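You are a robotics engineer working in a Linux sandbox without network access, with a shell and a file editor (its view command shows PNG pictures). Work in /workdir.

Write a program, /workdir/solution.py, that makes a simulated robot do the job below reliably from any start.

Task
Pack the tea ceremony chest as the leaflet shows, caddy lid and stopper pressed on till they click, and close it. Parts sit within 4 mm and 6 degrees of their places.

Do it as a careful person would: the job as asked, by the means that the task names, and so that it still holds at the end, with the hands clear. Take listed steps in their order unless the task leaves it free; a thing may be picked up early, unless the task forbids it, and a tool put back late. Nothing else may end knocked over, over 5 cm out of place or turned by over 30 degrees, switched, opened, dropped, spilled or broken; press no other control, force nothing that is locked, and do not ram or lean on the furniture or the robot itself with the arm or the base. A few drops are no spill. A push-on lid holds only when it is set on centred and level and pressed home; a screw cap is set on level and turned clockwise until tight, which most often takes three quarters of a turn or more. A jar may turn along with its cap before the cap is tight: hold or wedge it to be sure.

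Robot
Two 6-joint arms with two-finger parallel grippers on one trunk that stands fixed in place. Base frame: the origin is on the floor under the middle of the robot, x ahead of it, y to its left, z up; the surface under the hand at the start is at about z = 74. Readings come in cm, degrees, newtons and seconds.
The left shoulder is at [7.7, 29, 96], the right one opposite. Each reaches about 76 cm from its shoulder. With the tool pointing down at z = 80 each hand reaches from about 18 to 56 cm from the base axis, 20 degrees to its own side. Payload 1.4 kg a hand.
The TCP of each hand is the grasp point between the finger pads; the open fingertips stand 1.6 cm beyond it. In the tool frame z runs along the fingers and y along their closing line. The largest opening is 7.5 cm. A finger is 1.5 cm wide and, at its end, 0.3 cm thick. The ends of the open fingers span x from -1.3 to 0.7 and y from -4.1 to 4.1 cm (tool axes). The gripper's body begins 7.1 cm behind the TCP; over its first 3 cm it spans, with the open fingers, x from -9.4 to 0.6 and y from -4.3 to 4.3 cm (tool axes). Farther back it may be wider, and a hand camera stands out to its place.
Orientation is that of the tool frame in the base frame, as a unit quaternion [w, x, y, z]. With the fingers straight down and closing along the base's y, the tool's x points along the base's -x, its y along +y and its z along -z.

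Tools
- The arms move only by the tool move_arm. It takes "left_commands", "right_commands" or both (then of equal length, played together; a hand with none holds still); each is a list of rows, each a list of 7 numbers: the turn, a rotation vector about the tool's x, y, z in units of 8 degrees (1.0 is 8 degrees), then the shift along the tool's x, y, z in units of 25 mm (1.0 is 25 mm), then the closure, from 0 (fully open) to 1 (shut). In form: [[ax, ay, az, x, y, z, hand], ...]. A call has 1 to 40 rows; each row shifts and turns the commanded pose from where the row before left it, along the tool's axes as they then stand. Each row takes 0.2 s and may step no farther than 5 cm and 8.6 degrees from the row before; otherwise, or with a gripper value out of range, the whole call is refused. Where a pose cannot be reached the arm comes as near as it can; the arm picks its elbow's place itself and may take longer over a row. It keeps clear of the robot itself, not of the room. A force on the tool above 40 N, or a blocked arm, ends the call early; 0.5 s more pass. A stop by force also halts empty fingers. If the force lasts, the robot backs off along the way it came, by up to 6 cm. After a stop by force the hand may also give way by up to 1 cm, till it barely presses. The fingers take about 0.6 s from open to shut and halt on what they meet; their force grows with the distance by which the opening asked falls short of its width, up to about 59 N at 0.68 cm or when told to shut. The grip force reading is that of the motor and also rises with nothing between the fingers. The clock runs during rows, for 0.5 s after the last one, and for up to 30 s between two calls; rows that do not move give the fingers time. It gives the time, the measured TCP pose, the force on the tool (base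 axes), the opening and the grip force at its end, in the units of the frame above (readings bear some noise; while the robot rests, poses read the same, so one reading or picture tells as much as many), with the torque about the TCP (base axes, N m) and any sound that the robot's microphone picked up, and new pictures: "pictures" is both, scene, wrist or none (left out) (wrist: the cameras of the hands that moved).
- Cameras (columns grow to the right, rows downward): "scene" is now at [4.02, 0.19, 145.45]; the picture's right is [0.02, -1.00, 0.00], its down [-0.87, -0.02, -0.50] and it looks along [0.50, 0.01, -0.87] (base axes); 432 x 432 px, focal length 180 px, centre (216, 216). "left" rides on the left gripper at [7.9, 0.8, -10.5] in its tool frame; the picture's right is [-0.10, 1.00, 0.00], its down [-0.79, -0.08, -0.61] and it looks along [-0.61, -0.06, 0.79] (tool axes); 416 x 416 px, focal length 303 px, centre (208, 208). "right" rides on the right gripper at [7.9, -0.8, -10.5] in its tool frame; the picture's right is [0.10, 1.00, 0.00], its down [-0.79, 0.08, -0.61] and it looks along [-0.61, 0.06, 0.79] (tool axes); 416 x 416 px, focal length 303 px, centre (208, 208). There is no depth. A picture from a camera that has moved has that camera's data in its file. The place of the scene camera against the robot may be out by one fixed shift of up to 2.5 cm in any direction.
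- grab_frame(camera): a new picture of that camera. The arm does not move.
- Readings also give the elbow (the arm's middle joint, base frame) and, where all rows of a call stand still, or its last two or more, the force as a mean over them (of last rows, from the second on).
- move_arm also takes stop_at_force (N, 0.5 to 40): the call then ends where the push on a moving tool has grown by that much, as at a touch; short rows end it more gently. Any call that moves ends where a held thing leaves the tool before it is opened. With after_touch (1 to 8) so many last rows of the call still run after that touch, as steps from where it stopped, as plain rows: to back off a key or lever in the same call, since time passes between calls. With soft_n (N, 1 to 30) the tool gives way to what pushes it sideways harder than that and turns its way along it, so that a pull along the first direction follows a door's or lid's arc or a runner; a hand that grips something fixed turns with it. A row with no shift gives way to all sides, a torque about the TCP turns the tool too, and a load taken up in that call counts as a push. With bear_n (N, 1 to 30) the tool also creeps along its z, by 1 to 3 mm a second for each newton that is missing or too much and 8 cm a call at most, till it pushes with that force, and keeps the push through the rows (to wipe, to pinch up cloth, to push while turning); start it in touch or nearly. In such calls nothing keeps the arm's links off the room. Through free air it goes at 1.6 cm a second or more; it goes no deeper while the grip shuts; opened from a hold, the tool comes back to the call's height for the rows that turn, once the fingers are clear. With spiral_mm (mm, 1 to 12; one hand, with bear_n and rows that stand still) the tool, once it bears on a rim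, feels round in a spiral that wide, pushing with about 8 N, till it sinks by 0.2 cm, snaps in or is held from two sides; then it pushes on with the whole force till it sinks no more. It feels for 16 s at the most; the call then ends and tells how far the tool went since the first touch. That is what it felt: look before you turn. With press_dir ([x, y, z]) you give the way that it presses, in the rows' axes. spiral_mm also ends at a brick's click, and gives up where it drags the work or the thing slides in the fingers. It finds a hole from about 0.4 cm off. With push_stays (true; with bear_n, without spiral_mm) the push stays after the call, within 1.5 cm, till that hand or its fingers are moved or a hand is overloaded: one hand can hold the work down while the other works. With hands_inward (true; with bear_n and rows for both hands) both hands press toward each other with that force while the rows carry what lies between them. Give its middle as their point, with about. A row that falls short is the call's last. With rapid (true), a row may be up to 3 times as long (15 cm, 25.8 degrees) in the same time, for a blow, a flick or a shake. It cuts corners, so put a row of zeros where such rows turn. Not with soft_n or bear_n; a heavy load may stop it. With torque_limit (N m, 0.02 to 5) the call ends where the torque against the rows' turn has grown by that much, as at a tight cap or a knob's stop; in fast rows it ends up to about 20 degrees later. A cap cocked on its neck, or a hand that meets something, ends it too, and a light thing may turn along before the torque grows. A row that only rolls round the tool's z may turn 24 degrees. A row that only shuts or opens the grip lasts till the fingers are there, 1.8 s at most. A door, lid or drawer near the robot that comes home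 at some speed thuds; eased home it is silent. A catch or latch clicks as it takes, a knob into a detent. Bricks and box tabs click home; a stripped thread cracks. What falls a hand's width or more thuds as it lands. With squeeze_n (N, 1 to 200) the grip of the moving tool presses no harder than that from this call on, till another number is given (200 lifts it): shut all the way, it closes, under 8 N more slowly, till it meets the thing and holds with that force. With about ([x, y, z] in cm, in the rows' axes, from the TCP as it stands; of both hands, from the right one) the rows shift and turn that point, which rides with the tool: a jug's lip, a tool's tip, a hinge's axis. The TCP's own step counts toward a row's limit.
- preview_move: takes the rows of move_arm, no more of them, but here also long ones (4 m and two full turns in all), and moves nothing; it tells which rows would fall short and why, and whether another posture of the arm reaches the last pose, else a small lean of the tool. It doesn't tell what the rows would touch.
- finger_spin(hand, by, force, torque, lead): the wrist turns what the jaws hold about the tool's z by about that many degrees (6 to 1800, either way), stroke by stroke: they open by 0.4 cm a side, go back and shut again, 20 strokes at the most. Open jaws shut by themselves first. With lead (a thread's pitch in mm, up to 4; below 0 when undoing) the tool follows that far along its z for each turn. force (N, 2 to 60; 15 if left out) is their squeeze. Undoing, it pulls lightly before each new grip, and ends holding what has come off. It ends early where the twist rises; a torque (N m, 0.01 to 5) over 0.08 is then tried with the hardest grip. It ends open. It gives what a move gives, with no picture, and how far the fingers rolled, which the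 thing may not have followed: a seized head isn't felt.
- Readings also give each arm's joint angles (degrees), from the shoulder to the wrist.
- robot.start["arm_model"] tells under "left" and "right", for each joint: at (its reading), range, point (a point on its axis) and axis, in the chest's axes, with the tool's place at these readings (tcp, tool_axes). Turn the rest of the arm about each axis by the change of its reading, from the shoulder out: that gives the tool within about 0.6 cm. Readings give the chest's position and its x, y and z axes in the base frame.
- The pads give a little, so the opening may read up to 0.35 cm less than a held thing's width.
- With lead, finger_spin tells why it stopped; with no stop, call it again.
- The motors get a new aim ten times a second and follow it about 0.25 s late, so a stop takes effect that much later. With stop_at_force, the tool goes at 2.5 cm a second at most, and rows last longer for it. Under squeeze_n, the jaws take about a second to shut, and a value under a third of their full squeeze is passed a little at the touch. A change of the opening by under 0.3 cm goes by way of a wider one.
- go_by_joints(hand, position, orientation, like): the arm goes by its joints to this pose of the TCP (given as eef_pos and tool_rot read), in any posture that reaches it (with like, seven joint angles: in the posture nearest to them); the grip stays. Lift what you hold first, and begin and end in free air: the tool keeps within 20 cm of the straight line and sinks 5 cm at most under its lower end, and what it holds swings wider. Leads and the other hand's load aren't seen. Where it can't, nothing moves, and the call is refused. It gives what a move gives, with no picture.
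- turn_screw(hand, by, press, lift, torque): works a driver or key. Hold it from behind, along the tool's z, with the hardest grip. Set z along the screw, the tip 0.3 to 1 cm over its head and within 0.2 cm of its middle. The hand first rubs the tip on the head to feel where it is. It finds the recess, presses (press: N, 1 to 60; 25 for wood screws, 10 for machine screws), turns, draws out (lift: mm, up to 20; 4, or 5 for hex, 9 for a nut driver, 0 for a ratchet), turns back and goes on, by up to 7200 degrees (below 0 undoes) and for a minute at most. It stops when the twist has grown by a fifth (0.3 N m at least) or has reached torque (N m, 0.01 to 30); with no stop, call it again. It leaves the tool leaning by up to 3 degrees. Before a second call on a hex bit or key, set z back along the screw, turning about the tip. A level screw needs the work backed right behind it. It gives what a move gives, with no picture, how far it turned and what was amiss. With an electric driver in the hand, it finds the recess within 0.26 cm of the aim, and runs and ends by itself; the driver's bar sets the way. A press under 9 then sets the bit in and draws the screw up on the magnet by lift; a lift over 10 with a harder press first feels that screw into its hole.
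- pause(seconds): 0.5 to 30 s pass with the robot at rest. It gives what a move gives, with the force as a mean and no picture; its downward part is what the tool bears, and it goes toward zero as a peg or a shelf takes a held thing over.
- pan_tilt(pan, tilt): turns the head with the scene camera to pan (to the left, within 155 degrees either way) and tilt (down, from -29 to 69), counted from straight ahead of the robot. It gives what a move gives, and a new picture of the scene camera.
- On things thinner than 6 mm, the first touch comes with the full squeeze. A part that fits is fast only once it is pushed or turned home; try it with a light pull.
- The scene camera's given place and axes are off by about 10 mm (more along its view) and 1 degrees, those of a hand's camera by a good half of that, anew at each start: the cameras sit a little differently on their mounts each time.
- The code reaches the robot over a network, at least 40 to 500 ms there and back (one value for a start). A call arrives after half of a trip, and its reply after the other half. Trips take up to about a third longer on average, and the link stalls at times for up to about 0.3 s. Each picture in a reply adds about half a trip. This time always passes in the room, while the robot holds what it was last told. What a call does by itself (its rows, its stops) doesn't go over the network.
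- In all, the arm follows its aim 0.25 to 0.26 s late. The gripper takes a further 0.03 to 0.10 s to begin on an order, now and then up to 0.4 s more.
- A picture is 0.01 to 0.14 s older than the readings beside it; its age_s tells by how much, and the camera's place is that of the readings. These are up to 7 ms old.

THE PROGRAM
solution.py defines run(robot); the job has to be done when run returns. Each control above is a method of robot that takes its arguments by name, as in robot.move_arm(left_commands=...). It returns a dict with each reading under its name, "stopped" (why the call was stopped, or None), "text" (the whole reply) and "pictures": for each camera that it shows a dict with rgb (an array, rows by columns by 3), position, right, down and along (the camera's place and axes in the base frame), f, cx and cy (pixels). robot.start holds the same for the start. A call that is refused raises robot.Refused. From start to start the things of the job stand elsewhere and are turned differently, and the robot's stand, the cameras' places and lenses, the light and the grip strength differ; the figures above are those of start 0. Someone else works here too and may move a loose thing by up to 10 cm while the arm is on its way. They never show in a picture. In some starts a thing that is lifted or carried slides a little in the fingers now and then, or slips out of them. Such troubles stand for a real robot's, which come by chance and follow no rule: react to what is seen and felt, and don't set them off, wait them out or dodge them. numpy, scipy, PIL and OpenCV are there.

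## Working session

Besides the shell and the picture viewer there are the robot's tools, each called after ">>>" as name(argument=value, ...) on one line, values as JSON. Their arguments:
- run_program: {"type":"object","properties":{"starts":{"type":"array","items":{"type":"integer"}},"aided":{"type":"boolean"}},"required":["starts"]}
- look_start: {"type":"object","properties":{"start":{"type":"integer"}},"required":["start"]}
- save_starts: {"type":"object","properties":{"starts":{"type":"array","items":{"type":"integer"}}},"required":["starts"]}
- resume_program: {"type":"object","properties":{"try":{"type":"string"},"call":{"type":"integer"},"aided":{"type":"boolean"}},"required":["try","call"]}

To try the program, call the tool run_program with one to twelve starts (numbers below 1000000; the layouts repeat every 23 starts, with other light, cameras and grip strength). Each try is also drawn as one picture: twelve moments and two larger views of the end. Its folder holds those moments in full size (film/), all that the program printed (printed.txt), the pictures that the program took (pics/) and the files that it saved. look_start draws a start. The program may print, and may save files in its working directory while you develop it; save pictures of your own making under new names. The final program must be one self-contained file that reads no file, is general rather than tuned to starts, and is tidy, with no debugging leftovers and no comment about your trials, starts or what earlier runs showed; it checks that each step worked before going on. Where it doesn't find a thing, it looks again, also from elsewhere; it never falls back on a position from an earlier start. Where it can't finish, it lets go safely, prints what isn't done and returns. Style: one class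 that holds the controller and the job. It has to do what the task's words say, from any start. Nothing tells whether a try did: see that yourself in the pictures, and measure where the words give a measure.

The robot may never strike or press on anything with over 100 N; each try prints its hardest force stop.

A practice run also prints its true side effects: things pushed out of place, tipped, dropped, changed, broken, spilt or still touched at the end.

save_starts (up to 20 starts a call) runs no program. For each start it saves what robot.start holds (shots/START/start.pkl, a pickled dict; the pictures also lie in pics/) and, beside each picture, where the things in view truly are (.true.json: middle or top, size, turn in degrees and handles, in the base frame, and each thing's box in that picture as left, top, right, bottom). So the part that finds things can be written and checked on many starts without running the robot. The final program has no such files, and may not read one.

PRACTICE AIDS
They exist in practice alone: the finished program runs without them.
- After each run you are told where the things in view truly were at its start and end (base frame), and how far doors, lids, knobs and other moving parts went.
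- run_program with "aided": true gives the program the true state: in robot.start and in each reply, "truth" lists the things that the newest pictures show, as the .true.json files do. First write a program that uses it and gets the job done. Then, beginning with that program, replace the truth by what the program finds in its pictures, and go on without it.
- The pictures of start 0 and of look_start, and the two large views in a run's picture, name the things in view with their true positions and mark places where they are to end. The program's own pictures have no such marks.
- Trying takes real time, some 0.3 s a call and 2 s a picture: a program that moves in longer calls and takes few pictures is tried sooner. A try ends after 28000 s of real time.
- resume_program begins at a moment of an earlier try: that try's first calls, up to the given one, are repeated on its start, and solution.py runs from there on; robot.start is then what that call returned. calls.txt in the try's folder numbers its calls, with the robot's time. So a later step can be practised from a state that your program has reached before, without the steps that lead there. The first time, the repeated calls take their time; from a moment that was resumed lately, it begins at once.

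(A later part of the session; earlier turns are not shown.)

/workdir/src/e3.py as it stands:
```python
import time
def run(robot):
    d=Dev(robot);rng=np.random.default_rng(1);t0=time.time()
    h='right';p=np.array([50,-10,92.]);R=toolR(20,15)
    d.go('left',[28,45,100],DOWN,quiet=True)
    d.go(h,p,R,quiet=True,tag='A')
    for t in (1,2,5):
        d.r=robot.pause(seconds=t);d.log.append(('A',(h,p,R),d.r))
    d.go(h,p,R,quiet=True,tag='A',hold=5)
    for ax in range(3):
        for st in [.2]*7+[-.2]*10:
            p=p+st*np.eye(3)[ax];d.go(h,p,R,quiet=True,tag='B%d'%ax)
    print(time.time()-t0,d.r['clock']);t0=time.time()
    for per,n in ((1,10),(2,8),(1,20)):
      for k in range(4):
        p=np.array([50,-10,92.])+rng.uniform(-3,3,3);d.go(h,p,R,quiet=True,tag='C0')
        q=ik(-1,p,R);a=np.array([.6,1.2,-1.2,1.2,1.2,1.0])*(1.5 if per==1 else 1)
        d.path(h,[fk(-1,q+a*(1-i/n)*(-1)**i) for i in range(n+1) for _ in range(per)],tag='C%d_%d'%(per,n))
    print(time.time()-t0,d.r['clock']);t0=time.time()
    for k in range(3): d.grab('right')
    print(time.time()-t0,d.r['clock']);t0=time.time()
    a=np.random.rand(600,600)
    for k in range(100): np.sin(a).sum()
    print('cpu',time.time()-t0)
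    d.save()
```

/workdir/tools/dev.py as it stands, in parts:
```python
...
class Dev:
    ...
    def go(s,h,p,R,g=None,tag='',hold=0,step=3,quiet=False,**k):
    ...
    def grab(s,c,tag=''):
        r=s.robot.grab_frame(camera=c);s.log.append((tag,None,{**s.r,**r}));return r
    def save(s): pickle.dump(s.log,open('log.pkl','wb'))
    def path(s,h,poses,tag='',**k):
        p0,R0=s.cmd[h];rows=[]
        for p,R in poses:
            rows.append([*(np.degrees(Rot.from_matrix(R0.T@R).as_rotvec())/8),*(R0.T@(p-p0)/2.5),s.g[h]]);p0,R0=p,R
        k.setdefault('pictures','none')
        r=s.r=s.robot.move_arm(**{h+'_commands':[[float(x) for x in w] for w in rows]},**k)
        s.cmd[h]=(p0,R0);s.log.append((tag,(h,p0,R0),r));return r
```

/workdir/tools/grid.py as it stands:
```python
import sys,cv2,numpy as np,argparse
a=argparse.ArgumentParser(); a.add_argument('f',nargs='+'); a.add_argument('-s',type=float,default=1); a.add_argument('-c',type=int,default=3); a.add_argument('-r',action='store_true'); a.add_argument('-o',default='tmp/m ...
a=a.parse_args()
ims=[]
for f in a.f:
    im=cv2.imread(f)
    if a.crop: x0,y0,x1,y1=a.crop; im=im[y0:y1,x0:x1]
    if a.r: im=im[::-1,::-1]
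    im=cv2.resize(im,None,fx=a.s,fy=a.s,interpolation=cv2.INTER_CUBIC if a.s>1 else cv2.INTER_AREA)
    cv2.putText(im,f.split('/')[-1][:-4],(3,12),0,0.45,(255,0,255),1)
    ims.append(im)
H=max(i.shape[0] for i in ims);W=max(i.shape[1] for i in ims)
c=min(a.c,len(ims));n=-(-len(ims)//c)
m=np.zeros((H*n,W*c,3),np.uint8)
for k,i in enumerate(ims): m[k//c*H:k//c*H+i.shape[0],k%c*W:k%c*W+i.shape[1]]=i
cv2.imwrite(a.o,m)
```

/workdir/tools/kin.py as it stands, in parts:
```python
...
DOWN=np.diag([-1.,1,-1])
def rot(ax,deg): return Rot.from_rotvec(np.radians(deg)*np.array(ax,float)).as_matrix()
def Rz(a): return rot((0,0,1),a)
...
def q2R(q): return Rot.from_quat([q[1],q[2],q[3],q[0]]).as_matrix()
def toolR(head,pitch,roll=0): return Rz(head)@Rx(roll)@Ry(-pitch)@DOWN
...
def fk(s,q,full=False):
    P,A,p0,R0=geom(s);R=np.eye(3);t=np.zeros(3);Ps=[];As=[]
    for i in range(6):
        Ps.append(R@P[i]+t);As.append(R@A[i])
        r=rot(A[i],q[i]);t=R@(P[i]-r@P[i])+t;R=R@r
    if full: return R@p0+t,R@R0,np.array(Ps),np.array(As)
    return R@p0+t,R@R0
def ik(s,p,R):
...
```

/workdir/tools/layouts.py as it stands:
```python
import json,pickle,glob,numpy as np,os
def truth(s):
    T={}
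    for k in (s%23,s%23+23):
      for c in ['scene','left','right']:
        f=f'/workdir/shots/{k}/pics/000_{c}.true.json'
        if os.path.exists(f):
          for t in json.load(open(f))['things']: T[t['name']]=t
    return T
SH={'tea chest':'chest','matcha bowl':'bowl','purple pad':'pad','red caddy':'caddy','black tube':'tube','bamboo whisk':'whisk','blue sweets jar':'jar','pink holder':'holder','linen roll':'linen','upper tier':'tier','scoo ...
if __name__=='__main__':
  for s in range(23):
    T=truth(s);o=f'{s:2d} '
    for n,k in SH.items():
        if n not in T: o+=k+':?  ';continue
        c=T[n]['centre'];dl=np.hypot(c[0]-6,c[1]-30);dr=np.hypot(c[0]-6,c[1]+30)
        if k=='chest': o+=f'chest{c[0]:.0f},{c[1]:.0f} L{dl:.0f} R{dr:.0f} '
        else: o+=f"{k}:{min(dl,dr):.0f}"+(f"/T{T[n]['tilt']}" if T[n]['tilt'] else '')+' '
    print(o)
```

```bash
cd /workdir; sed -i 's/\[50,-10,92.\]/[50,-10,89.]/g; s/toolR(20,15)/toolR(20,25)/; s/uniform(-3,3,3)/uniform(-2,2,3)+[0,0,2]/; s/\[.2\]\*7+\[-.2\]\*10/[.25]*5+[-.25]*8/' src/e3.py; sed -i 's/\[50,-10,89.\]/[48,-14,88.]/g' src/e3.py; cat tools/kin.py tools/dev.py src/e3.py > solution.py
```

```text
(no output)
```

>>> run_program(starts=[7], aided=true)

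```text
start 7: the program ran to its end; ended at 123 s after 72 calls; force stops 0; side effects: none; picture: runs/008_start7/film.png
truly, at the start (base frame, cm): tea chest middle [53.0, 2.0, 79.3], turned -90.0 degrees; matcha bowl middle [55.7, -18.6, 77.8], turned -18.0 degrees; purple pad middle [62.6, -33.4, 75.1], turned 101.0 degrees; red caddy middle [38.7, -23.2, 76.6], turned -91.0 degrees; black tube middle [55.2, -32.6, 77.5], turned 94.0 degrees; bamboo whisk middle [25.7, -25.4, 77.4], turned -9.0 degrees; blue sweets jar middle [29.1, -18.9, 77.5], turned 172.0 degrees; pink holder middle [28.3, 33.9, 77.0], turned -53.0 degrees; linen roll middle [32.9, -29.9, 78.0], turned -105.0 degrees; upper tier middle [53.0, 27.2, 76.6], turned -90.0 degrees; scoop case middle [39.2, 38.7, 75.8], turned 70.0 degrees; folded hand fan middle [33.0, 28.0, 75.8], turned -90.0 degrees; chest lid middle [35.0, 2.0, 76.3], turned -90.0 degrees; caddy lid middle [41.1, -41.7, 75.0], turned 90.0 degrees; straw stopper middle [54.8, -40.5, 75.1], turned -151.0 degrees; green work board middle [44.5, 2.0, 74.9], turned -90.0 degrees
truly, at the end (base frame, cm): tea chest middle [53.0, 2.0, 79.3], turned -90.0 degrees; matcha bowl middle [55.7, -18.6, 77.8], turned -18.0 degrees; purple pad middle [62.6, -33.4, 75.1], turned 101.0 degrees; red caddy middle [38.7, -23.2, 76.6], turned -91.0 degrees; black tube middle [55.2, -32.6, 77.5], turned 94.0 degrees; bamboo whisk middle [25.7, -25.4, 77.4], turned -9.0 degrees; blue sweets jar middle [29.1, -18.9, 77.5], turned 172.0 degrees; pink holder middle [28.3, 33.9, 77.0], turned -53.0 degrees; linen roll middle [32.9, -29.9, 78.0], turned -105.0 degrees; upper tier middle [53.0, 27.2, 76.6], turned -90.0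 degrees; scoop case middle [39.2, 38.7, 75.8], turned 70.0 degrees; folded hand fan middle [33.0, 28.0, 75.8], turned -90.0 degrees; chest lid middle [35.0, 2.0, 76.3], turned -90.0 degrees; caddy lid middle [41.1, -41.7, 75.0], turned 90.0 degrees; green work board middle [44.5, 2.0, 74.9], turned -90.0 degrees; tea ceremony chest leaflet middle [76.1, 7.2, 87.3], turned -83.0 degrees
61.24174761772156 58.4
55.43468165397644 121.2
3.423288106918335 121.2
cpu 0.32939743995666504
```

```bash
cd /workdir; cat > tools/fr2.py <<'E'
import sys;sys.path.insert(0,'tools')
from kin import *
import pickle,glob
L=pickle.load(open(sorted(glob.glob('runs/*/log.pkl'))[-1],'rb'))
for a in L:
    if a[1] is None or a[1][0]!='right':continue
    h,p,R=a[1];o=f'{a[0]:6s}';r=a[2]
    pp=np.array(r[h+'_eef_pos']);o+=f" {pp-p}"
    print(o,np.round(ik(-1,pp,q2R(r[h+'_tool_rot']))-ik(-1,p,R),1),r[h+'_wrist_force'])
E
python3 tools/fr2.py
```

```text
A      [-0.49 -0.26 -0.09] [-0.2 -0.6  0.9  0.3 -0.4 -0.3] [-4.1, -1.9, -0.7]
A      [-0.44 -0.21 -0.09] [-0.2 -0.4  0.7  0.4 -0.4 -0.2] [-3.8, -2.2, 0.9]
A      [-0.44 -0.21 -0.05] [-0.2 -0.5  0.6  0.5 -0.4 -0.2] [-3.3, -1.2, -1.4]
A      [-0.41 -0.18 -0.04] [-0.1 -0.5  0.7  0.4 -0.4 -0.2] [-3.2, -0.8, 0.3]
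A      [-0.4  -0.17 -0.04] [-0.1 -0.4  0.6  0.4 -0.4 -0.2] [-3.0, -1.0, 0.6]
B0     [-0.34 -0.1   0.05] [-0.1 -0.5  0.6  0.2 -0.4 -0.2] [-2.9, -1.8, 0.6]
B0     [-0.2   0.05  0.12] [ 0.1 -0.5  0.4 -0.  -0.3 -0.1] [-3.8, -2.1, -1.0]
B0     [-0.13  0.07  0.1 ] [ 0.1 -0.5  0.6 -0.4 -0.2  0. ] [-3.7, -1.2, -0.4]
B0     [0.02 0.15 0.2 ] [ 0.1 -0.4  0.3 -0.4 -0.3  0.2] [-4.9, -1.6, 0.3]
B0     [-0.05  0.17  0.27] [ 0.1 -0.6  0.4 -0.3 -0.2  0.2] [-4.3, -1.6, -1.1]
B0     [0.2  0.16 0.29] [-0.  -0.2 -0.2 -0.2 -0.3  0.1] [1.2, -0.2, 0.7]
B0     [0.3  0.22 0.18] [ 0.   0.3 -0.8  0.1 -0.3  0. ] [1.5, 0.2, 0.7]
B0     [ 0.2   0.15 -0.16] [ 0.   0.9 -1.1  0.5 -0.2  0. ] [2.1, 0.4, -1.0]
B0     [-0.05  0.04 -0.61] [-0.   1.2 -0.6  0.5 -0.3 -0.1] [2.5, 0.6, 0.0]
B0     [-0.06 -0.06 -0.58] [-0.2  1.3 -0.9  0.9 -0.4 -0.2] [7.0, 2.0, -0.3]
B0     [-0.1  -0.13 -0.61] [-0.2  1.3 -1.   1.2 -0.3 -0.2] [4.2, 0.0, 0.4]
B0     [ 0.   -0.17 -0.66] [-0.4  1.5 -1.1  1.1 -0.5 -0.5] [3.3, 0.1, -0.5]
B0     [-0.12 -0.04 -0.7 ] [-0.1  1.5 -1.   1.1 -0.4 -0.2] [4.7, 1.6, 0.4]
B1     [-0.17 -0.08 -0.72] [-0.1  1.4 -0.8  1.  -0.3 -0.3] [3.2, -0.2, -0.5]
B1     [-0.24 -0.16 -0.7 ] [-0.2  1.2 -0.5  1.  -0.4 -0.3] [1.4, 0.4, 0.2]
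B1     [-0.36 -0.16 -0.72] [-0.1  1.  -0.2  0.8 -0.3 -0.2] [-1.5, -1.3, -0.6]
B1     [-0.43 -0.22 -0.69] [-0.2  0.8  0.1  0.8 -0.4 -0.2] [-1.2, -0.3, -1.0]
B1     [-0.41 -0.32 -0.66] [-0.3  0.6  0.3  0.6 -0.4 -0.3] [-2.1, -1.2, -1.1]
B1     [-0.37 -0.14 -0.59] [-0.1  0.7  0.   0.7 -0.4 -0.1] [3.0, 0.9, -1.3]
B1     [-0.33  0.02 -0.63] [ 0.1  0.9 -0.2  0.7 -0.2  0.3] [1.8, 0.1, -1.3]
B1     [-0.3   0.2  -0.62] [ 0.3  1.1 -0.6  0.9 -0.1  0.5] [2.1, 1.2, -0.5]
B1     [-0.17  0.14 -0.64] [ 0.2  1.2 -0.7  0.7 -0.   0.5] [3.6, 1.6, -0.5]
B1     [-0.19  0.21 -0.65] [ 0.3  1.4 -0.9  1.   0.1  0.7] [3.4, 2.9, -0.1]
B1     [-0.2   0.18 -0.67] [ 0.3  1.4 -0.8  0.9  0.2  0.7] [3.9, 2.6, 0.7]
B1     [-0.3   0.09 -0.69] [ 0.3  1.2 -0.6  1.   0.3  0.7] [3.6, 1.8, 0.0]
B1     [-0.19  0.13 -0.61] [ 0.4  1.3 -0.9  1.1  0.5  0.7] [3.3, 1.3, -0.6]
B2     [-0.19  0.12 -0.69] [ 0.4  1.3 -0.6  0.7  0.5  0.7] [2.2, 2.1, -0.6]
B2     [-0.19  0.11 -0.92] [ 0.3  1.4 -0.3  0.2  0.5  0.7] [2.1, 2.0, -2.2]
B2     [-0.23  0.08 -1.1 ] [ 0.3  1.4  0.1 -0.2  0.5  0.7] [0.4, 0.2, -1.3]
B2     [-0.18  0.08 -1.12] [ 0.3  1.4  0.2 -0.4  0.4  0.6] [3.8, 1.3, -2.7]
B2     [-0.25  0.09 -1.18] [ 0.4  1.3  0.5 -0.6  0.5  0.7] [0.9, 0.2, -2.1]
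B2     [-0.23  0.09 -0.93] [ 0.3  1.2  0.1 -0.   0.5  0.7] [-0.1, 0.4, -2.7]
B2     [-0.22  0.08 -0.69] [ 0.3  1.1 -0.3  0.5  0.5  0.7] [1.0, 0.4, -0.5]
B2     [-0.18  0.03 -0.44] [ 0.2  1.  -0.7  1.   0.5  0.6] [2.8, 0.9, 0.1]
B2     [-0.1   0.09 -0.22] [ 0.3  0.7 -0.8  1.   0.5  0.6] [2.6, 1.1, 1.0]
B2     [-0.1   0.06 -0.13] [ 0.2  0.6 -0.7  1.   0.5  0.6] [3.0, 1.7, 0.6]
B2     [-0.06  0.1  -0.03] [ 0.3  0.5 -0.8  1.   0.5  0.6] [2.0, 0.4, 0.7]
B2     [0.01 0.1  0.17] [ 0.3  0.3 -1.   1.1  0.5  0.6] [0.3, 1.1, 0.6]
B2     [-0.04  0.05  0.24] [ 0.2  0.1 -0.9  1.2  0.5  0.5] [2.4, 1.6, 2.1]
C0     [ 0.08 -0.1   0.29] [-0.2 -0.6  0.4 -0.4 -0.3 -0.3] [-5.5, -3.4, -0.6]
C1_10  [-0.16  0.03 -0.34] [ 0.2  0.4 -0.1  0.3  0.2  0.1] [-0.1, 0.6, -0.9]
C0     [0.01 0.05 0.05] [ 0.3 -0.4  0.6 -0.7  0.8  0.4] [-5.1, -1.2, -1.2]
C1_10  [-0.02 -0.11 -0.25] [-0.   0.4 -0.2  0.3  0.2 -0.1] [1.6, 0.7, 0.4]
C0     [ 0.22 -0.24 -0.72] [-0.4  1.1 -0.1 -0.5 -0.2 -0.5] [4.4, 0.6, -0.5]
C1_10  [-0.14  0.06 -0.32] [ 0.1  0.3  0.1  0.   0.  -0. ] [2.5, 0.9, 0.3]
C0     [-0.01 -0.09 -0.54] [-0.3  1.2 -0.8  0.8 -0.6 -0.5] [5.2, 1.7, 0.0]
C1_10  [-0.12 -0.   -0.27] [0.1 0.3 0.  0.1 0.1 0. ] [1.0, 0.7, -1.2]
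C0     [-0.54  0.06  0.2 ] [ 0.4 -0.7  0.4  0.8  0.3  0.5] [-5.5, -1.1, -0.8]
C2_8   [-0.03 -0.02  0.08] [ 0.   0.  -0.3  0.4  0.2  0.1] [0.0, -0.8, 0.2]
C0     [ 0.42  0.   -0.35] [ 0.1  1.2 -1.1  0.1  0.7  0.2] [3.7, 1.5, 0.4]
C2_8   [-0.14 -0.06 -0.47] [ 0.   0.6  0.1  0.1  0.1 -0. ] [-0.2, -0.2, -0.7]
C0     [ 0.18 -0.2  -0.83] [-0.4  1.4 -0.4 -0.1 -0.3 -0.6] [3.1, -0.1, -1.0]
C2_8   [-0.13 -0.12 -0.25] [-0.1  0.3  0.   0.3 -0.1 -0.1] [-1.5, -0.4, 0.2]
C0     [ 0.19 -0.1   0.34] [-0.3 -0.5  0.1 -0.3 -0.3 -0.3] [-3.4, -1.9, -1.7]
C2_8   [-0.05 -0.02 -0.08] [ 0.1  0.2 -0.1  0.2  0.1 -0.1] [-2.0, -1.4, -1.6]
C0     [-0.43 -0.17  0.19] [ 0.1 -0.7  0.5  0.7  0.2 -0. ] [-6.7, -2.3, -0.6]
C1_20  [-0.14 -0.03 -0.24] [0.1 0.3 0.  0.2 0.2 0. ] [-0.4, 0.2, -0.1]
C0     [-0.1  -0.02 -0.43] [0.2 0.6 0.  0.1 0.7 0.4] [4.6, 1.2, 1.2]
C1_20  [-0.1  -0.04 -0.21] [ 0.   0.3 -0.1  0.3  0.2  0.2] [1.2, 1.1, 1.1]
C0     [-0.41  0.06  0.23] [ 0.4 -0.6  0.2  0.8  0.5  0.7] [-2.5, -0.8, 1.6]
C1_20  [ 0.01  0.02 -0.16] [ 0.   0.3 -0.2  0.1  0.  -0. ] [-1.3, 0.3, -0.7]
C0     [ 0.17 -0.15  0.49] [-0.4 -0.6 -0.  -0.1 -0.4 -0.4] [-5.0, -2.2, -1.4]
C1_20  [-0.06 -0.09 -0.28] [-0.1  0.2  0.2 -0.1 -0.   0.1] [1.0, 0.0, -0.5]
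```

```bash
cd /workdir
cat > tools/cal1.py <<'E'
import sys;sys.path.insert(0,'tools')
from kin import *
import pickle,cv2
from scipy.ndimage import map_coordinates
from layouts import truth
def box_edges(c,h,step=0.5,which='all'):
    P=[];T=[]
    for ax in range(3):
        a,b=[k for k in range(3) if k!=ax]
        for sa in (-1,1):
            for sb in (-1,1):
                if which=='top' and not (ax<2 and sb==1): continue
                n=max(1,int(2*h[ax]/step));t=((np.arange(n)+.5)/n*2-1)*h[ax]
                p=np.zeros((n,3));p[:,ax]=t;p[:,a]=sa*h[a];p[:,b]=sb*h[b]
                P.append(p+c);T.append(np.tile(np.eye(3)[ax],(n,1)))
    return np.vstack(P),np.vstack(T)
def hit(P,C,c,h):
    D=C-P;D[np.abs(D)<1e-9]=1e-9
    a=(c-h+.03-P)/D;b=(c+h-.03-P)/D
    lo=np.minimum(a,b).max(1);hi=np.maximum(a,b).min(1)
    return (hi>np.maximum(lo,0))&(lo<1)
def cam(pic): 
    R=np.array([pic['right'],pic['down'],pic['along']]).T;u,_,v=np.linalg.svd(R)
    return np.array(pic['position'],float),u@v
def proj(P,C,R,f=302.9,c=207.5):
    X=(P-C)@R;return X[...,:2]/np.maximum(X[...,2:],.1)*f+c
A=np.array
edges=[box_edges(A([53,2,79.3]),A([7.5,11.1,4.3]),which='top'),box_edges(A([53,2,79.3]),A([6.9,10.5,4.3]),which='top'),box_edges(A([53,27.2,76.6]),A([7.5,11.1,1.6]),which='top'),box_edges(A([53,27.2,76.6]),A([6.9,10.5,1.6]),which='top'),box_edges(A([35,2,75.9]),A([7.5,11.1,.3]),which='top'),box_edges(A([44.5,2,74.5]),A([17,37,.5]),1,which='top')]
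occ=[(A([53+sx*7.2,y,z]),A([.3,11.1,hz])) for sx in(-1,1) for y,z,hz in((2,79.3,4.3),(27.2,76.6,1.6))]+[(A([53,y+sx*10.8,z]),A([7.5,.3,hz])) for sx in(-1,1) for y,z,hz in((2,79.3,4.3),(27.2,76.6,1.6))]+[(A([35,2,75.9]),A([7.5,11.1,.3]))]
EP=np.vstack([e[0] for e in edges]);ET=np.vstack([e[1] for e in edges])
def masks(l):
    M={}
    for h in ('left','right'):
        st=np.array([r['pictures'][h]['rgb'].max(2) for t,c,r in l if h in r.get('pictures',{}) and r[h+'_grip_width']>7.4])
        M[h]=cv2.dilate(((np.percentile(st,80,axis=0)<95)|(np.arange(416)[:,None]>300)).astype(np.uint8),np.ones((7,7)))>0
    return M
def samp(im,uv): return cv2.remap(im,uv[...,0].astype(np.float32),uv[...,1].astype(np.float32),cv2.INTER_LINEAR,borderMode=cv2.BORDER_REPLICATE)
def vis(C,R,mask,EP=EP,ET=ET,occ=occ):
    uv=proj(EP,C,R);k=(uv>3).all(1)&(uv<412).all(1)
    k[k]&=~mask[uv[k,1].astype(int),uv[k,0].astype(int)]
    for c,h in occ: k&=~hit(EP,C,c,h)
    t=proj(EP[k]+.01*ET[k],C,R)-uv[k];t/=np.linalg.norm(t,axis=1,keepdims=True)
    return k,uv[k],np.c_[-t[:,1],t[:,0]]
def find(im,uv,n,w):
    s=np.arange(-w-1,w+1.01,.5);t=np.c_[n[:,1],-n[:,0]]
    pr=sum(samp(im,uv[:,None]+s[None,:,None]*n[:,None]+o*t[:,None]) for o in (-1.5,0,1.5))/3
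    g=np.linalg.norm(pr[:,2:]-pr[:,:-2],axis=2);s=s[2:-2]
    pk=(g[:,1:-1]>=g[:,2:])&(g[:,1:-1]>g[:,:-2])
    sc=np.sqrt(g[:,1:-1])*pk*np.exp(-.5*(s/(.6*w))**2);j=sc.argmax(1);i=np.arange(len(j))
    a,b,c=g[i,j],g[i,j+1],g[i,j+2]
    return s[j]+.25*(a-c)/np.minimum(a-2*b+c,-1e-6),np.where(pk[i,j],b,0)
def fit(pic,mask,C,R,coarse=True):
    im=cv2.GaussianBlur(pic['rgb'].astype(np.float32),(0,0),.7)
    if coarse:
        b=cv2.GaussianBlur(im,(0,0),.7);gx=cv2.Sobel(b,-1,1,0)/8;gy=cv2.Sobel(b,-1,0,1)/8
        xx=(gx*gx).sum(2);yy=(gy*gy).sum(2);xy=(gx*gy).sum(2)
        F=np.dstack([xx-yy,2*xy])/(xx+yy+60)[...,None];F[mask]=0;F=cv2.GaussianBlur(F,(0,0),1.5);F=np.pad(F,((60,60),(60,60),(0,0)))
        best=(-1,)
        for a in np.arange(-7,7.1,1):
            R1=R@Rz(a);k,uv,n=vis(C,R1,mask);w=np.c_[n[:,0]**2-n[:,1]**2,2*n[:,0]*n[:,1]]
            g=np.arange(-7,7.1,.5);rv=np.array([(x,y,0) for x in g for y in g]);Rs=R1@Rot.from_rotvec(np.radians(rv)).as_matrix()
            sc=(samp(F,proj(EP[k],C,Rs)+60)*w).sum((1,2));j=sc.argmax()
            if sc[j]>best[0]: best=(sc[j],Rs[j])
        R=best[1]
    C0=C.copy()
    for w in (7,5,4,3,3,2,2):
        k,uv,n=vis(C,R,mask);d,g=find(im,uv,n,w)
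        J=np.array([((proj(EP[k],C+e[:3]*1e-3,rot(e[3:],1e-3)@R)-uv)*n).sum(1)*1e3 for e in np.eye(6)]).T
        x=np.zeros(6)
        for it in range(5):
            W=g**2/(g**2+100)/(1+((d-J@x)/(w*.25))**2)/.25
            H=J.T@(J*W[:,None])+np.diag([1,1,1,.1,.1,.1]);x=np.linalg.solve(H,J.T@(W*d)+np.r_[C0-C,0,0,0])
        C=C+x[:3];R=rot(x[3:],1)@R
    return C,R,np.linalg.inv(H),np.mean((np.abs(d)<.7)&(g>6)),uv
if __name__=='__main__':
    l=pickle.load(open('runs/006_start2/log.pkl','rb'));M=masks(l);out=[];ims=[]
    for i,(tag,c,r) in enumerate(l):
        if tag!='cal':continue
        h=c[0];pic=r['pictures'][h];C0,R0=cam(pic);C,R,cov,fr,uv=fit(pic,M[h],C0,R0)
        out.append((i,h,C,R,cov,fr));Rt=q2R(r[h+'_tool_rot'])
        print(i,h[0],'%.2f'%fr,len(uv),C-C0,np.degrees(Rot.from_matrix(R@R0.T).as_rotvec())@Rt,'sd',np.sqrt(np.diag(cov)).max().round(2),np.delete(r[h+'_joint angles'],2).astype(int))
        im=cv2.resize(pic['rgb'],None,fx=2,fy=2)[:,:,::-1].copy()
        for u in uv: cv2.circle(im,tuple(np.round(u*2+.5).astype(int).tolist()),1,(0,0,255),-1)
        ims.append(im[:600])
    pickle.dump(out,open('tmp/cal1.pkl','wb'))
    cv2.imwrite('tmp/m.png',np.vstack([np.hstack([ims[2],ims[5]]),np.hstack([ims[44],ims[53]])]))
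E
python3 tools/cal1.py
```

```text
2 l 0.93 402 [ 0.52  0.17 -1.13] [-0.89 -0.48 -0.5 ] sd 0.05 [ 5  7 98 64 73 93]
3 l 0.97 503 [ 0.35 -0.83 -0.79] [ 0.9   0.26 -0.67] sd 0.04 [ -2  26  79  62  72 -74]
4 l 0.55 313 [ 0.9  -0.03 -0.91] [ 1.9  -1.22 -0.28] sd 0.11 [  39   48   45   79  100 -109]
5 l 0.95 425 [ 0.52 -0.55 -0.98] [ 0.02  0.82 -0.2 ] sd 0.06 [ 19  36  53  81  96 -28]
6 l 0.71 369 [ 0.4   0.28 -0.77] [-1.33  0.17 -0.33] sd 0.04 [34 37 63 65 94 10]
7 l 0.97 540 [ 0.57 -0.5  -0.72] [ 0.24  0.6  -0.41] sd 0.04 [  6  -3 107  64  86 -34]
8 l 0.86 246 [ 0.67 -0.06 -1.07] [-0.28  0.17 -0.7 ] sd 0.1 [19 45 62 77 90  3]
9 l 0.95 485 [ 0.78 -0.29 -0.72] [-0.63  1.   -0.36] sd 0.04 [ 37   0 115  44  88   4]
10 l 0.99 414 [ 0.45 -0.71 -0.77] [ 0.5   0.49 -0.65] sd 0.05 [  4  19  89  52  76 -54]
11 l 0.93 339 [ 0.57  0.78 -1.08] [-0.73 -0.75 -0.5 ] sd 0.04 [ 20  13  94  70  95 102]
12 l 0.86 181 [ 0.51  0.51 -1.05] [-0.52 -0.06 -0.42] sd 0.14 [18 38 72 80 79 82]
13 l 0.59 160 [-0.45 -0.15 -0.07] [-0.62 -0.85 -0.19] sd 0.21 [34 28 86 57 80 47]
14 l 0.61 217 [ 0.83  0.44 -0.93] [ 1.22 -2.37  0.04] sd 0.18 [ 21  44  63  61  88 -93]
15 l 0.88 278 [ 0.09  0.44 -1.27] [ 0.83  0.19 -0.44] sd 0.06 [ 37  42  70  73 117 -99]
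16 l 0.64 341 [-0.2   1.99 -0.62] [-1.12 -0.36 -1.02] sd 0.15 [ 55  38  61  71 116 -85]
17 l 0.96 449 [ 0.23 -0.86 -0.46] [ 0.55  0.62 -0.88] sd 0.03 [  7  35  78  60  56 -59]
18 l 0.91 502 [ 0.21 -0.48 -1.04] [ 1.01  0.27 -0.74] sd 0.04 [ 18  20  74  69  82 -77]
19 l 0.97 417 [ 1.1   0.54 -0.77] [-1.03 -0.01 -0.18] sd 0.04 [ 39   8 104  59 116  59]
20 l 0.96 322 [ 0.96  0.29 -1.14] [-0.99 -0.25 -0.38] sd 0.05 [ 38  33  77  73 102  56]
21 l 0.96 198 [ 0.41  0.31 -1.15] [-0.72 -0.44 -0.49] sd 0.07 [ 6 25 91 69 81 81]
22 l 0.53 195 [ 0.48 -0.68  0.56] [-1.55  0.65 -1.23] sd 0.17 [33 32 74 69 77 44]
23 l 0.95 526 [ 0.42 -0.63 -0.69] [ 0.11  1.08 -0.48] sd 0.03 [ 24  12  92  62  81 -28]
24 l 0.95 416 [ 0.82 -0.14 -0.81] [-0.64  0.79 -0.49] sd 0.04 [34 12 95 62 91 15]
25 l 0.94 337 [ 0.89  0.48 -0.98] [-0.75 -0.27 -0.21] sd 0.04 [ 34  29  80  73 109  68]
26 l 0.60 387 [ 0.39  0.12 -0.33] [-0.7  -0.57  0.02] sd 0.08 [ 26  39  53  80 106  77]
27 l 0.97 385 [ 1.05  0.32 -0.7 ] [-0.62  0.41 -0.15] sd 0.04 [ 29  -2 127  33 111  29]
28 l 0.87 354 [ 0.56 -0.37 -0.87] [-0.54  0.91 -0.86] sd 0.04 [32 32 63 78 77 -6]
29 l 0.97 368 [ 0.68 -0.36 -0.75] [-0.42  0.89 -0.35] sd 0.04 [23 12 96 63 81  6]
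30 l 0.96 396 [ 0.99  0.24 -0.97] [-0.95  0.28 -0.45] sd 0.05 [33 14 98 58 93 46]
31 l 0.96 553 [ 0.51 -0.56 -0.67] [ 0.05  1.05 -0.34] sd 0.03 [ 25   3 102  55  85 -27]
34 r 0.80 411 [-1.02 -0.79  0.89] [0.22 0.09 2.1 ] sd 0.04 [  2  22  98  48  59 -46]
35 r 0.75 482 [-1.13  0.34  0.96] [0.43 0.24 2.06] sd 0.05 [ 27  19  85  53  81 -14]
36 r 0.54 145 [0.21 0.53 0.1 ] [-1.98 -0.42  1.59] sd 0.11 [ 16  28  75  79  86 102]
37 r 0.76 591 [-1.06 -0.75  0.91] [0.16 0.18 2.05] sd 0.04 [ 26  -2 110  53  85 -48]
38 r 0.86 435 [-0.74 -0.68  0.8 ] [-0.14  0.13  1.69] sd 0.03 [  3  35  73  67  63 -60]
39 r 0.80 210 [-0.37  0.41 -0.14] [-1.25 -0.81  2.07] sd 0.09 [ 35  28  65  82 109  67]
40 r 0.96 167 [-0.19 -0.49  1.42] [-0.07  0.48  2.3 ] sd 0.14 [ 48  27  88  71 106 -85]
41 r 0.91 170 [-0.56  0.75  1.09] [ 0.45 -0.4   1.88] sd 0.06 [19 28 79 68 86 30]
42 r 0.83 534 [-0.48 -1.    0.93] [-0.05  0.2   1.82] sd 0.03 [  9  25  77  77  65 -78]
43 r 0.81 389 [-1.07  0.06  0.83] [ 0.27 -0.28  1.99] sd 0.04 [ 29  10 110  38  87  11]
44 r 0.76 216 [1.17 0.23 0.48] [ 1.09 -0.26  2.37] sd 0.09 [12 35 73 70 67 94]
45 r 0.91 309 [-0.7   0.58  0.89] [ 0.46 -0.2   2.1 ] sd 0.06 [31 28 79 57 93 40]
46 r 0.51 529 [-0.34 -0.44  0.05] [-0.23 -0.35  1.87] sd 0.06 [ 48  -2 126  22  98   8]
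47 r 0.92 196 [-0.89  1.09  0.66] [ 0.19 -0.4   1.83] sd 0.07 [ 33  13  93  61 112  47]
48 r 0.99 196 [0.18 0.49 1.18] [ 0.02 -0.78  1.83] sd 0.17 [ 9 40 57 71 67 86]
49 r 0.90 244 [-0.67  0.93  0.75] [ 0.41 -0.23  2.09] sd 0.06 [ 39  31  76  69 105  45]
50 r 0.70 194 [ 0.31 -0.08  0.39] [-1.15  0.17  1.16] sd 0.16 [ 27  29  78  60  97 -45]
51 r 0.57 305 [-0.52 -0.1   0.03] [0.18 0.47 2.06] sd 0.07 [ 33  57  37  67  86 -70]
52 r 0.96 322 [-0.99  0.78  0.9 ] [ 0.28 -0.08  1.83] sd 0.05 [ 32  20  80  72 102  19]
53 r 0.77 565 [-0.79 -0.83  0.89] [-0.09  0.02  1.86] sd 0.03 [ -1  25  86  65  61 -63]
54 r 0.93 355 [0.16 0.53 1.1 ] [ 0.02 -0.32  2.1 ] sd 0.06 [42 33 72 67 88 91]
55 r 0.78 498 [-0.33 -0.63  0.82] [-0.31  0.08  1.99] sd 0.04 [ 19  29  80  69  65 -57]
56 r 0.41 194 [-0.08 -0.34 -0.29] [-4.37  0.48  1.  ] sd 0.12 [ 26  32  80  64  63 111]
57 r 0.61 564 [ 0.18 -0.5   0.04] [-0.68 -0.14  1.1 ] sd 0.04 [ 19  37  68  65  66 -51]
58 r 0.88 151 [-0.91  0.5   0.98] [0.29 0.   2.06] sd 0.06 [21 23 94 51 97  6]
59 r 0.74 304 [-0.61  0.38  0.09] [-1.32 -0.76  1.56] sd 0.07 [ 60  22  96  59 124 105]
60 r 0.92 384 [-0.68  1.07  0.51] [ 0.05 -0.61  1.75] sd 0.04 [ 52  39  62  67 117  88]
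61 r 0.55 464 [-0.44 -0.3   0.27] [-0.57 -0.34  1.9 ] sd 0.05 [ 59  13 102  51 114  32]
62 r 0.99 239 [-0.06 -0.53  1.24] [-0.42  0.1   1.87] sd 0.09 [  37   22   83   67  101 -111]
63 r 0.83 370 [-1.29 -0.22  0.52] [-0.13 -0.06  1.76] sd 0.05 [ 18   5 120  22  86 -22]
```

View /workdir/tmp/m.png

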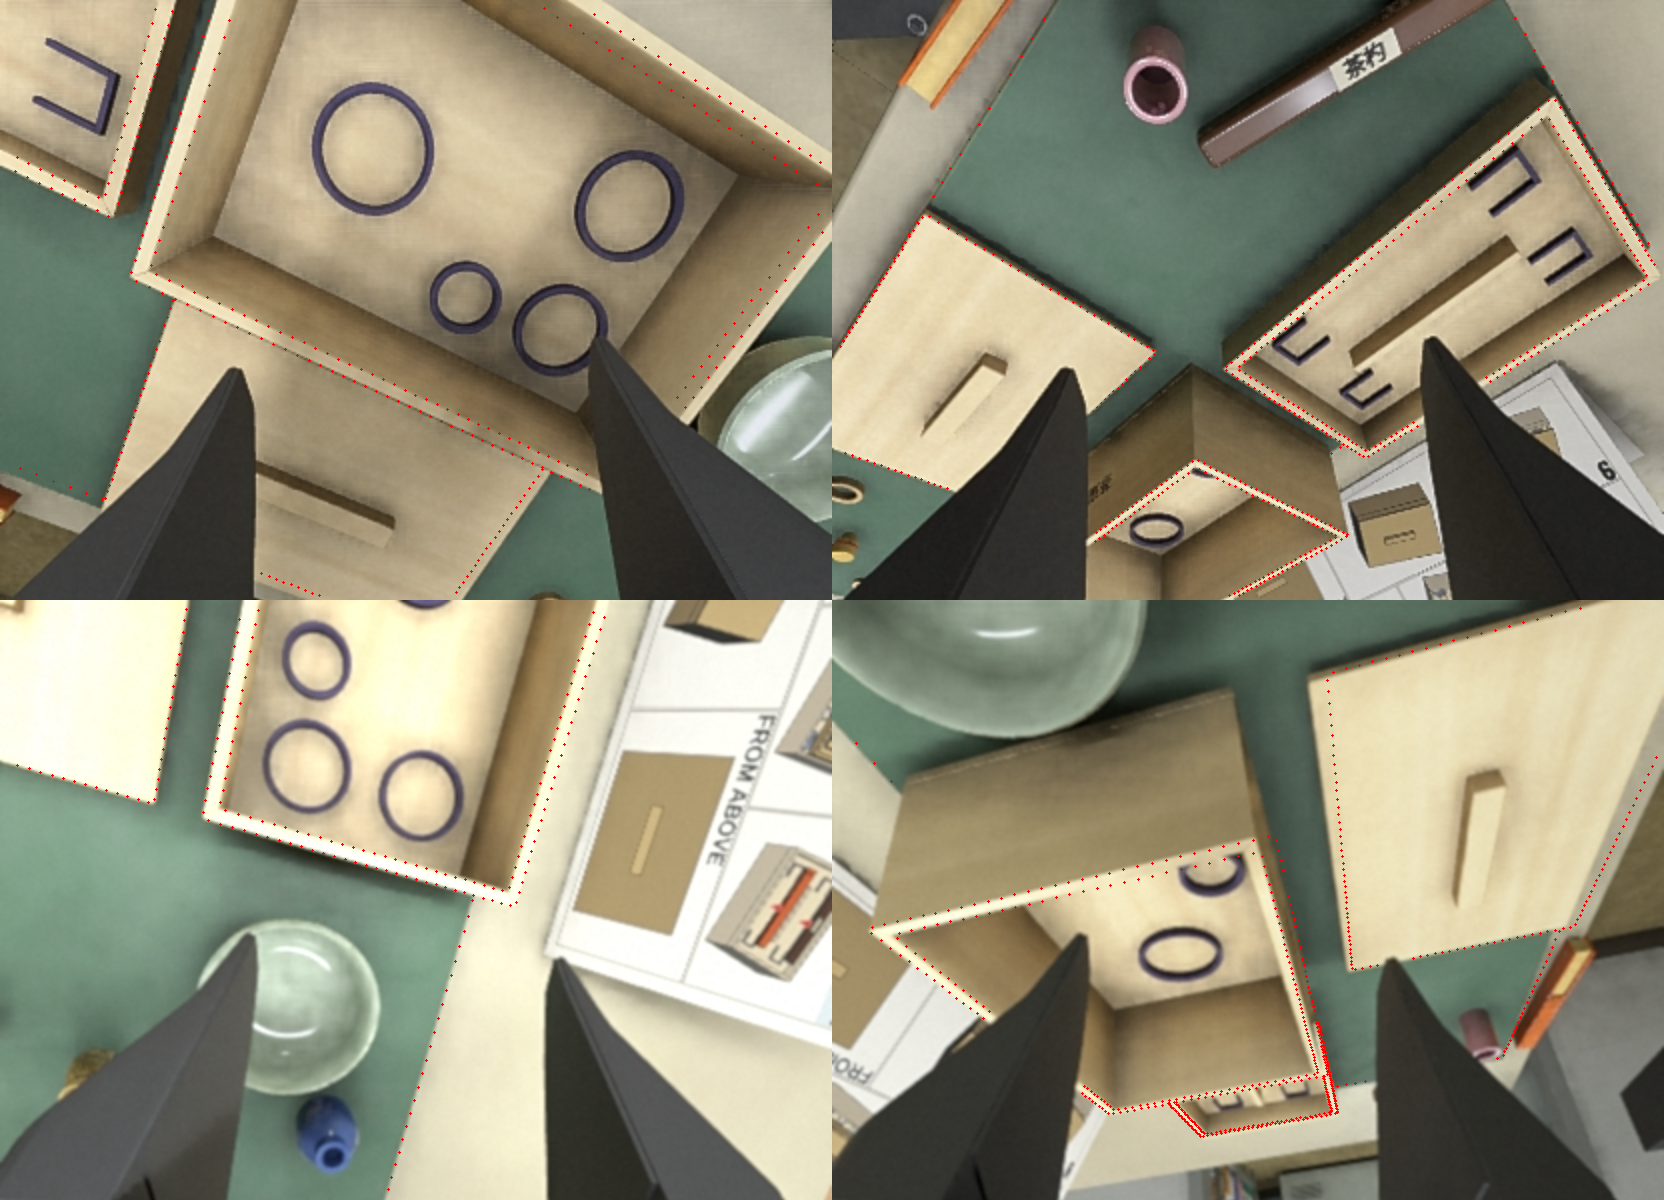

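```bash
cd /workdir; cat > tools/cal2.py <<'E'
from cal1 import *
S={'left':1,'right':-1}
l=pickle.load(open('runs/006_start2/log.pkl','rb'));M=masks(l);out=pickle.load(open('tmp/cal1.pkl','rb'))
def basis(i,h,use):
    tag,c,r=l[i];p=A(r[h+'_eef_pos']);Rt=q2R(r[h+'_tool_rot']);q=ik(S[h],p,Rt);_,_,P,Ax=fk(S[h],q,True);C0,R0=cam(r['pictures'][h])
    Jq=np.hstack([np.radians(np.cross(Ax,C0-P)),Ax]).T
    ms=[(1.47,(P[1]+P[2])/2,2),(1.0,(P[2]+P[3])/2,3),(.47,(P[3]+P[4])/2,4),(.4,P[4],5),(.8,P[4]+Rt[:,2]*7,6)]
    tau=A([sum(m*np.cross(x-P[j],[0,0,-.0981])@Ax[j] for m,x,k in ms if k>j) for j in range(6)])
    dq=q-ik(S[h],c[1],c[2])-[0,.1,0,0,0,0]
    B=[];sd=[]
    if 'o' in use: B.append(Jq);sd+=[2]*6
    if 'm' in use: B.append(np.kron(np.eye(2),Rt));sd+=[.6]*6
    if 'g' in use: B.append(Jq*tau);sd+=[.3]*6
    if 'b' in use: B.append(Jq*np.tanh(dq/.2));sd+=[.3]*6
    if 's' in use: B.append(Jq*np.tanh(tau/.05));sd+=[.3]*6
    if 'w' in use: B.append(np.block([[np.eye(3),np.radians(np.cross(np.eye(3),C0-P[0])).T],[np.zeros((3,3)),np.eye(3)]]));sd+=[.5]*6
    if 'k' in use: B.append(Jq*(q-[25,25,85,60,90,0])/57);sd+=[.5]*6
    return np.hstack(B),A(sd),C0,R0
def solve(h,use,out,thr):
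    H=0;b=0;rows=[]
    for i,hh,C,R,cov,fr in out:
        if hh!=h or fr<thr: continue
        B,sd,C0,R0=basis(i,h,use);y=np.r_[C-C0,np.degrees(Rot.from_matrix(R@R0.T).as_rotvec())]
        W=np.linalg.inv(cov*4+np.diag([.03]*3+[.06]*3)**2);H=H+B.T@W@B;b=b+B.T@W@y;rows.append((B,y))
    x=np.linalg.solve(H+np.diag(sd**-2.),b);res=A([y-B@x for B,y in rows])
    return x,res
if __name__=='__main__':
  for rep in range(2):
    new=[]
    for h in S:
        x,res=solve(h,'omg',out,.75)
        for i,hh,*_ in out:
            if hh!=h:continue
            B,sd,C0,R0=basis(i,h,'omg');y=B@x
            C,R,cov,fr,uv=fit(l[i][2]['pictures'][h],M[h],C0+y[:3],rot(y[3:],1)@R0,False);new.append((i,h,C,R,cov,fr))
    out=new;print(np.round([o[5] for o in out],2))
  pickle.dump(out,open('tmp/cal2.pkl','wb'))
  for use in ('o','om','omg','omb','oms','omw','omk','omgb','omgbswk'):
    for h in S:
        x,res=solve(h,use,out,.7);print(use,h,res.std(0))
        if use in('om','omgb','omgbswk'): print(x.reshape(-1,6))
E
python3 tools/cal2.py
```

```text
[0.94 0.97 0.82 0.96 0.86 0.96 0.87 0.95 0.99 0.93 0.86 0.94 0.86 0.88 0.61 0.96 0.92 0.97 0.96 0.96 0.95 0.95 0.95 0.94 0.93 0.96 0.87 0.96 0.96 0.96 0.8  0.89 0.85
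 0.76 0.86 0.9  0.96 0.91 0.83 0.81 0.96 0.9  0.77 0.92 0.99 0.9  0.92 0.8  0.96 0.77 0.94 0.85 0.91 0.83 0.87 0.83 0.92 0.79 0.99 0.83]
[0.93 0.97 0.83 0.95 0.86 0.96 0.87 0.95 0.99 0.93 0.86 0.94 0.85 0.88 0.63 0.96 0.91 0.97 0.96 0.96 0.95 0.95 0.95 0.94 0.93 0.96 0.87 0.96 0.96 0.96 0.8  0.89 0.84
 0.76 0.86 0.91 0.96 0.91 0.83 0.81 0.96 0.91 0.77 0.92 1.   0.9  0.93 0.8  0.96 0.77 0.93 0.85 0.91 0.83 0.87 0.83 0.92 0.79 0.98 0.83]
o left [0.28 0.53 0.17 0.21 0.23 0.17]
o right [0.47 0.68 0.24 0.19 0.24 0.17]
om left [0.09 0.17 0.09 0.2  0.2  0.15]
[[-0.24  0.82 -0.83  0.95  0.37  0.46]
 [-0.55  0.02  0.96  0.04 -0.14  0.23]]
om right [0.07 0.13 0.08 0.13 0.16 0.17]
[[ 0.05  0.22  0.09 -0.19  0.37  1.8 ]
 [ 0.59  0.24 -1.26 -0.06 -0.16  0.19]]
omg left [0.07 0.16 0.09 0.19 0.16 0.16]
omg right [0.08 0.13 0.08 0.13 0.14 0.17]
omb left [0.09 0.1  0.09 0.2  0.19 0.13]
omb right [0.06 0.1  0.08 0.13 0.16 0.1 ]
oms left [0.08 0.16 0.09 0.18 0.14 0.15]
oms right [0.08 0.13 0.08 0.13 0.12 0.17]
omw left [0.08 0.11 0.09 0.19 0.16 0.15]
omw right [0.07 0.12 0.07 0.13 0.16 0.17]
omk left [0.08 0.12 0.1  0.21 0.18 0.16]
omk right [0.08 0.11 0.09 0.13 0.16 0.16]
omgb left [0.08 0.1  0.09 0.18 0.15 0.13]
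[[-0.23  0.8  -3.94  1.08  0.31  0.29]
 [-0.52  0.01  1.03 -0.03 -0.19  0.08]
 [ 0.    0.01  0.52  0.37 -0.03  0.  ]
 [ 0.25 -0.03 -0.06  0.04  0.03  0.04]]
omgb right [0.06 0.09 0.08 0.12 0.13 0.1 ]
[[ 0.04 -0.18 -1.14 -0.23  0.34  1.8 ]
 [ 0.59  0.24 -1.27 -0.04 -0.15  0.16]
 [ 0.    0.04  0.23  0.06 -0.23 -0.  ]
 [ 0.21  0.07  0.05  0.04  0.03  0.01]]
omgbswk left [0.06 0.07 0.06 0.12 0.12 0.07]
[[ 0.05 -0.16 -0.11  0.65 -0.12  0.54]
 [-0.51 -0.06  0.9  -0.01 -0.15 -0.02]
 [ 0.    0.09  0.07  0.17  0.03 -0.  ]
 [ 0.2   0.04 -0.01  0.02  0.1   0.06]
 [ 0.   -0.   -0.    0.15  0.04 -0.  ]
 [ 0.56  0.11 -0.14  0.17 -0.89 -0.  ]
 [-0.04 -0.22  0.04  0.04 -0.13  0.01]]
omgbswk right [0.06 0.09 0.05 0.14 0.11 0.07]
[[ 0.12  0.26 -1.68 -0.15  0.13  1.98]
 [ 0.6   0.22 -1.26 -0.08 -0.15  0.14]
 [ 0.    0.06  0.29 -0.08  0.03 -0.  ]
 [ 0.18  0.05  0.03  0.02  0.03  0.01]
 [ 0.    0.01 -0.04  0.1   0.03 -0.  ]
 [ 0.   -0.1  -0.04 -0.01 -0.59  0.01]
 [-0.24  0.08  0.26  0.19 -0.11 -0.01]]
```

```bash
cd /workdir
cat > src/e4.py <<'E'
CAM=np.array([7.9,0,-10.5])
def view(target,dist,head,pitch,ang=25):
    R=toolR(head,pitch);v=np.array([-np.sin(np.radians(ang)),0,np.cos(np.radians(ang))])
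    return np.array(target)-R@(v*dist+CAM),R
def run(robot):
    d=Dev(robot)
    try:
        tg=np.array([35,2,88.])
        p,R=view(tg,24,70,25,20);d.go('right',p,R,quiet=True)
        for g in (0,1):
          for hd,pt in ((-140,0),(-110,0),(-80,0),(-50,0),(-20,0),(10,0),(40,0),(70,0),(-20,-25),(-20,25))[::1 if g==0 else -3]:
            R=toolR(hd,pt);d.go('left',tg-R@[-1.5,0,-4]+[0,0,1],R,g=g,hold=2,quiet=True);d.grab('right','grip')
        tg=np.array([33,2,92.])
        d.go('left',tg,DOWN,quiet=True,g=0)
        p,R=view(tg,26,70,65,20);d.go('right',p,R,quiet=True)
        for hd,pt in ((-140,0),(-110,0),(-80,0),(-50,0),(-20,0),(10,0),(40,0),(70,0)):
            R=toolR(hd,pt);d.go('left',tg-R@[-1.5,0,-4],R,g=0,hold=2,quiet=True);d.grab('right','grip')
        d.go('left',[35,2,86],DOWN,quiet=True)
        for g in (0,.25,.5,.75,1): d.go('left',[35,2,86],DOWN,g=g,hold=3,pictures='wrist',tag='own')
        d.go('left',[28,35,98],DOWN,g=0,quiet=True)
        d.go('right',[30,-10,94],DOWN,quiet=True)
        for g in (0,.25,.5,.75,1): d.go('right',[35,2,86],DOWN,g=g,hold=3,pictures='wrist',tag='own')
    finally: d.save()
E
cat tools/kin.py tools/dev.py src/e4.py > solution.py
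```

```text
(no output)
```

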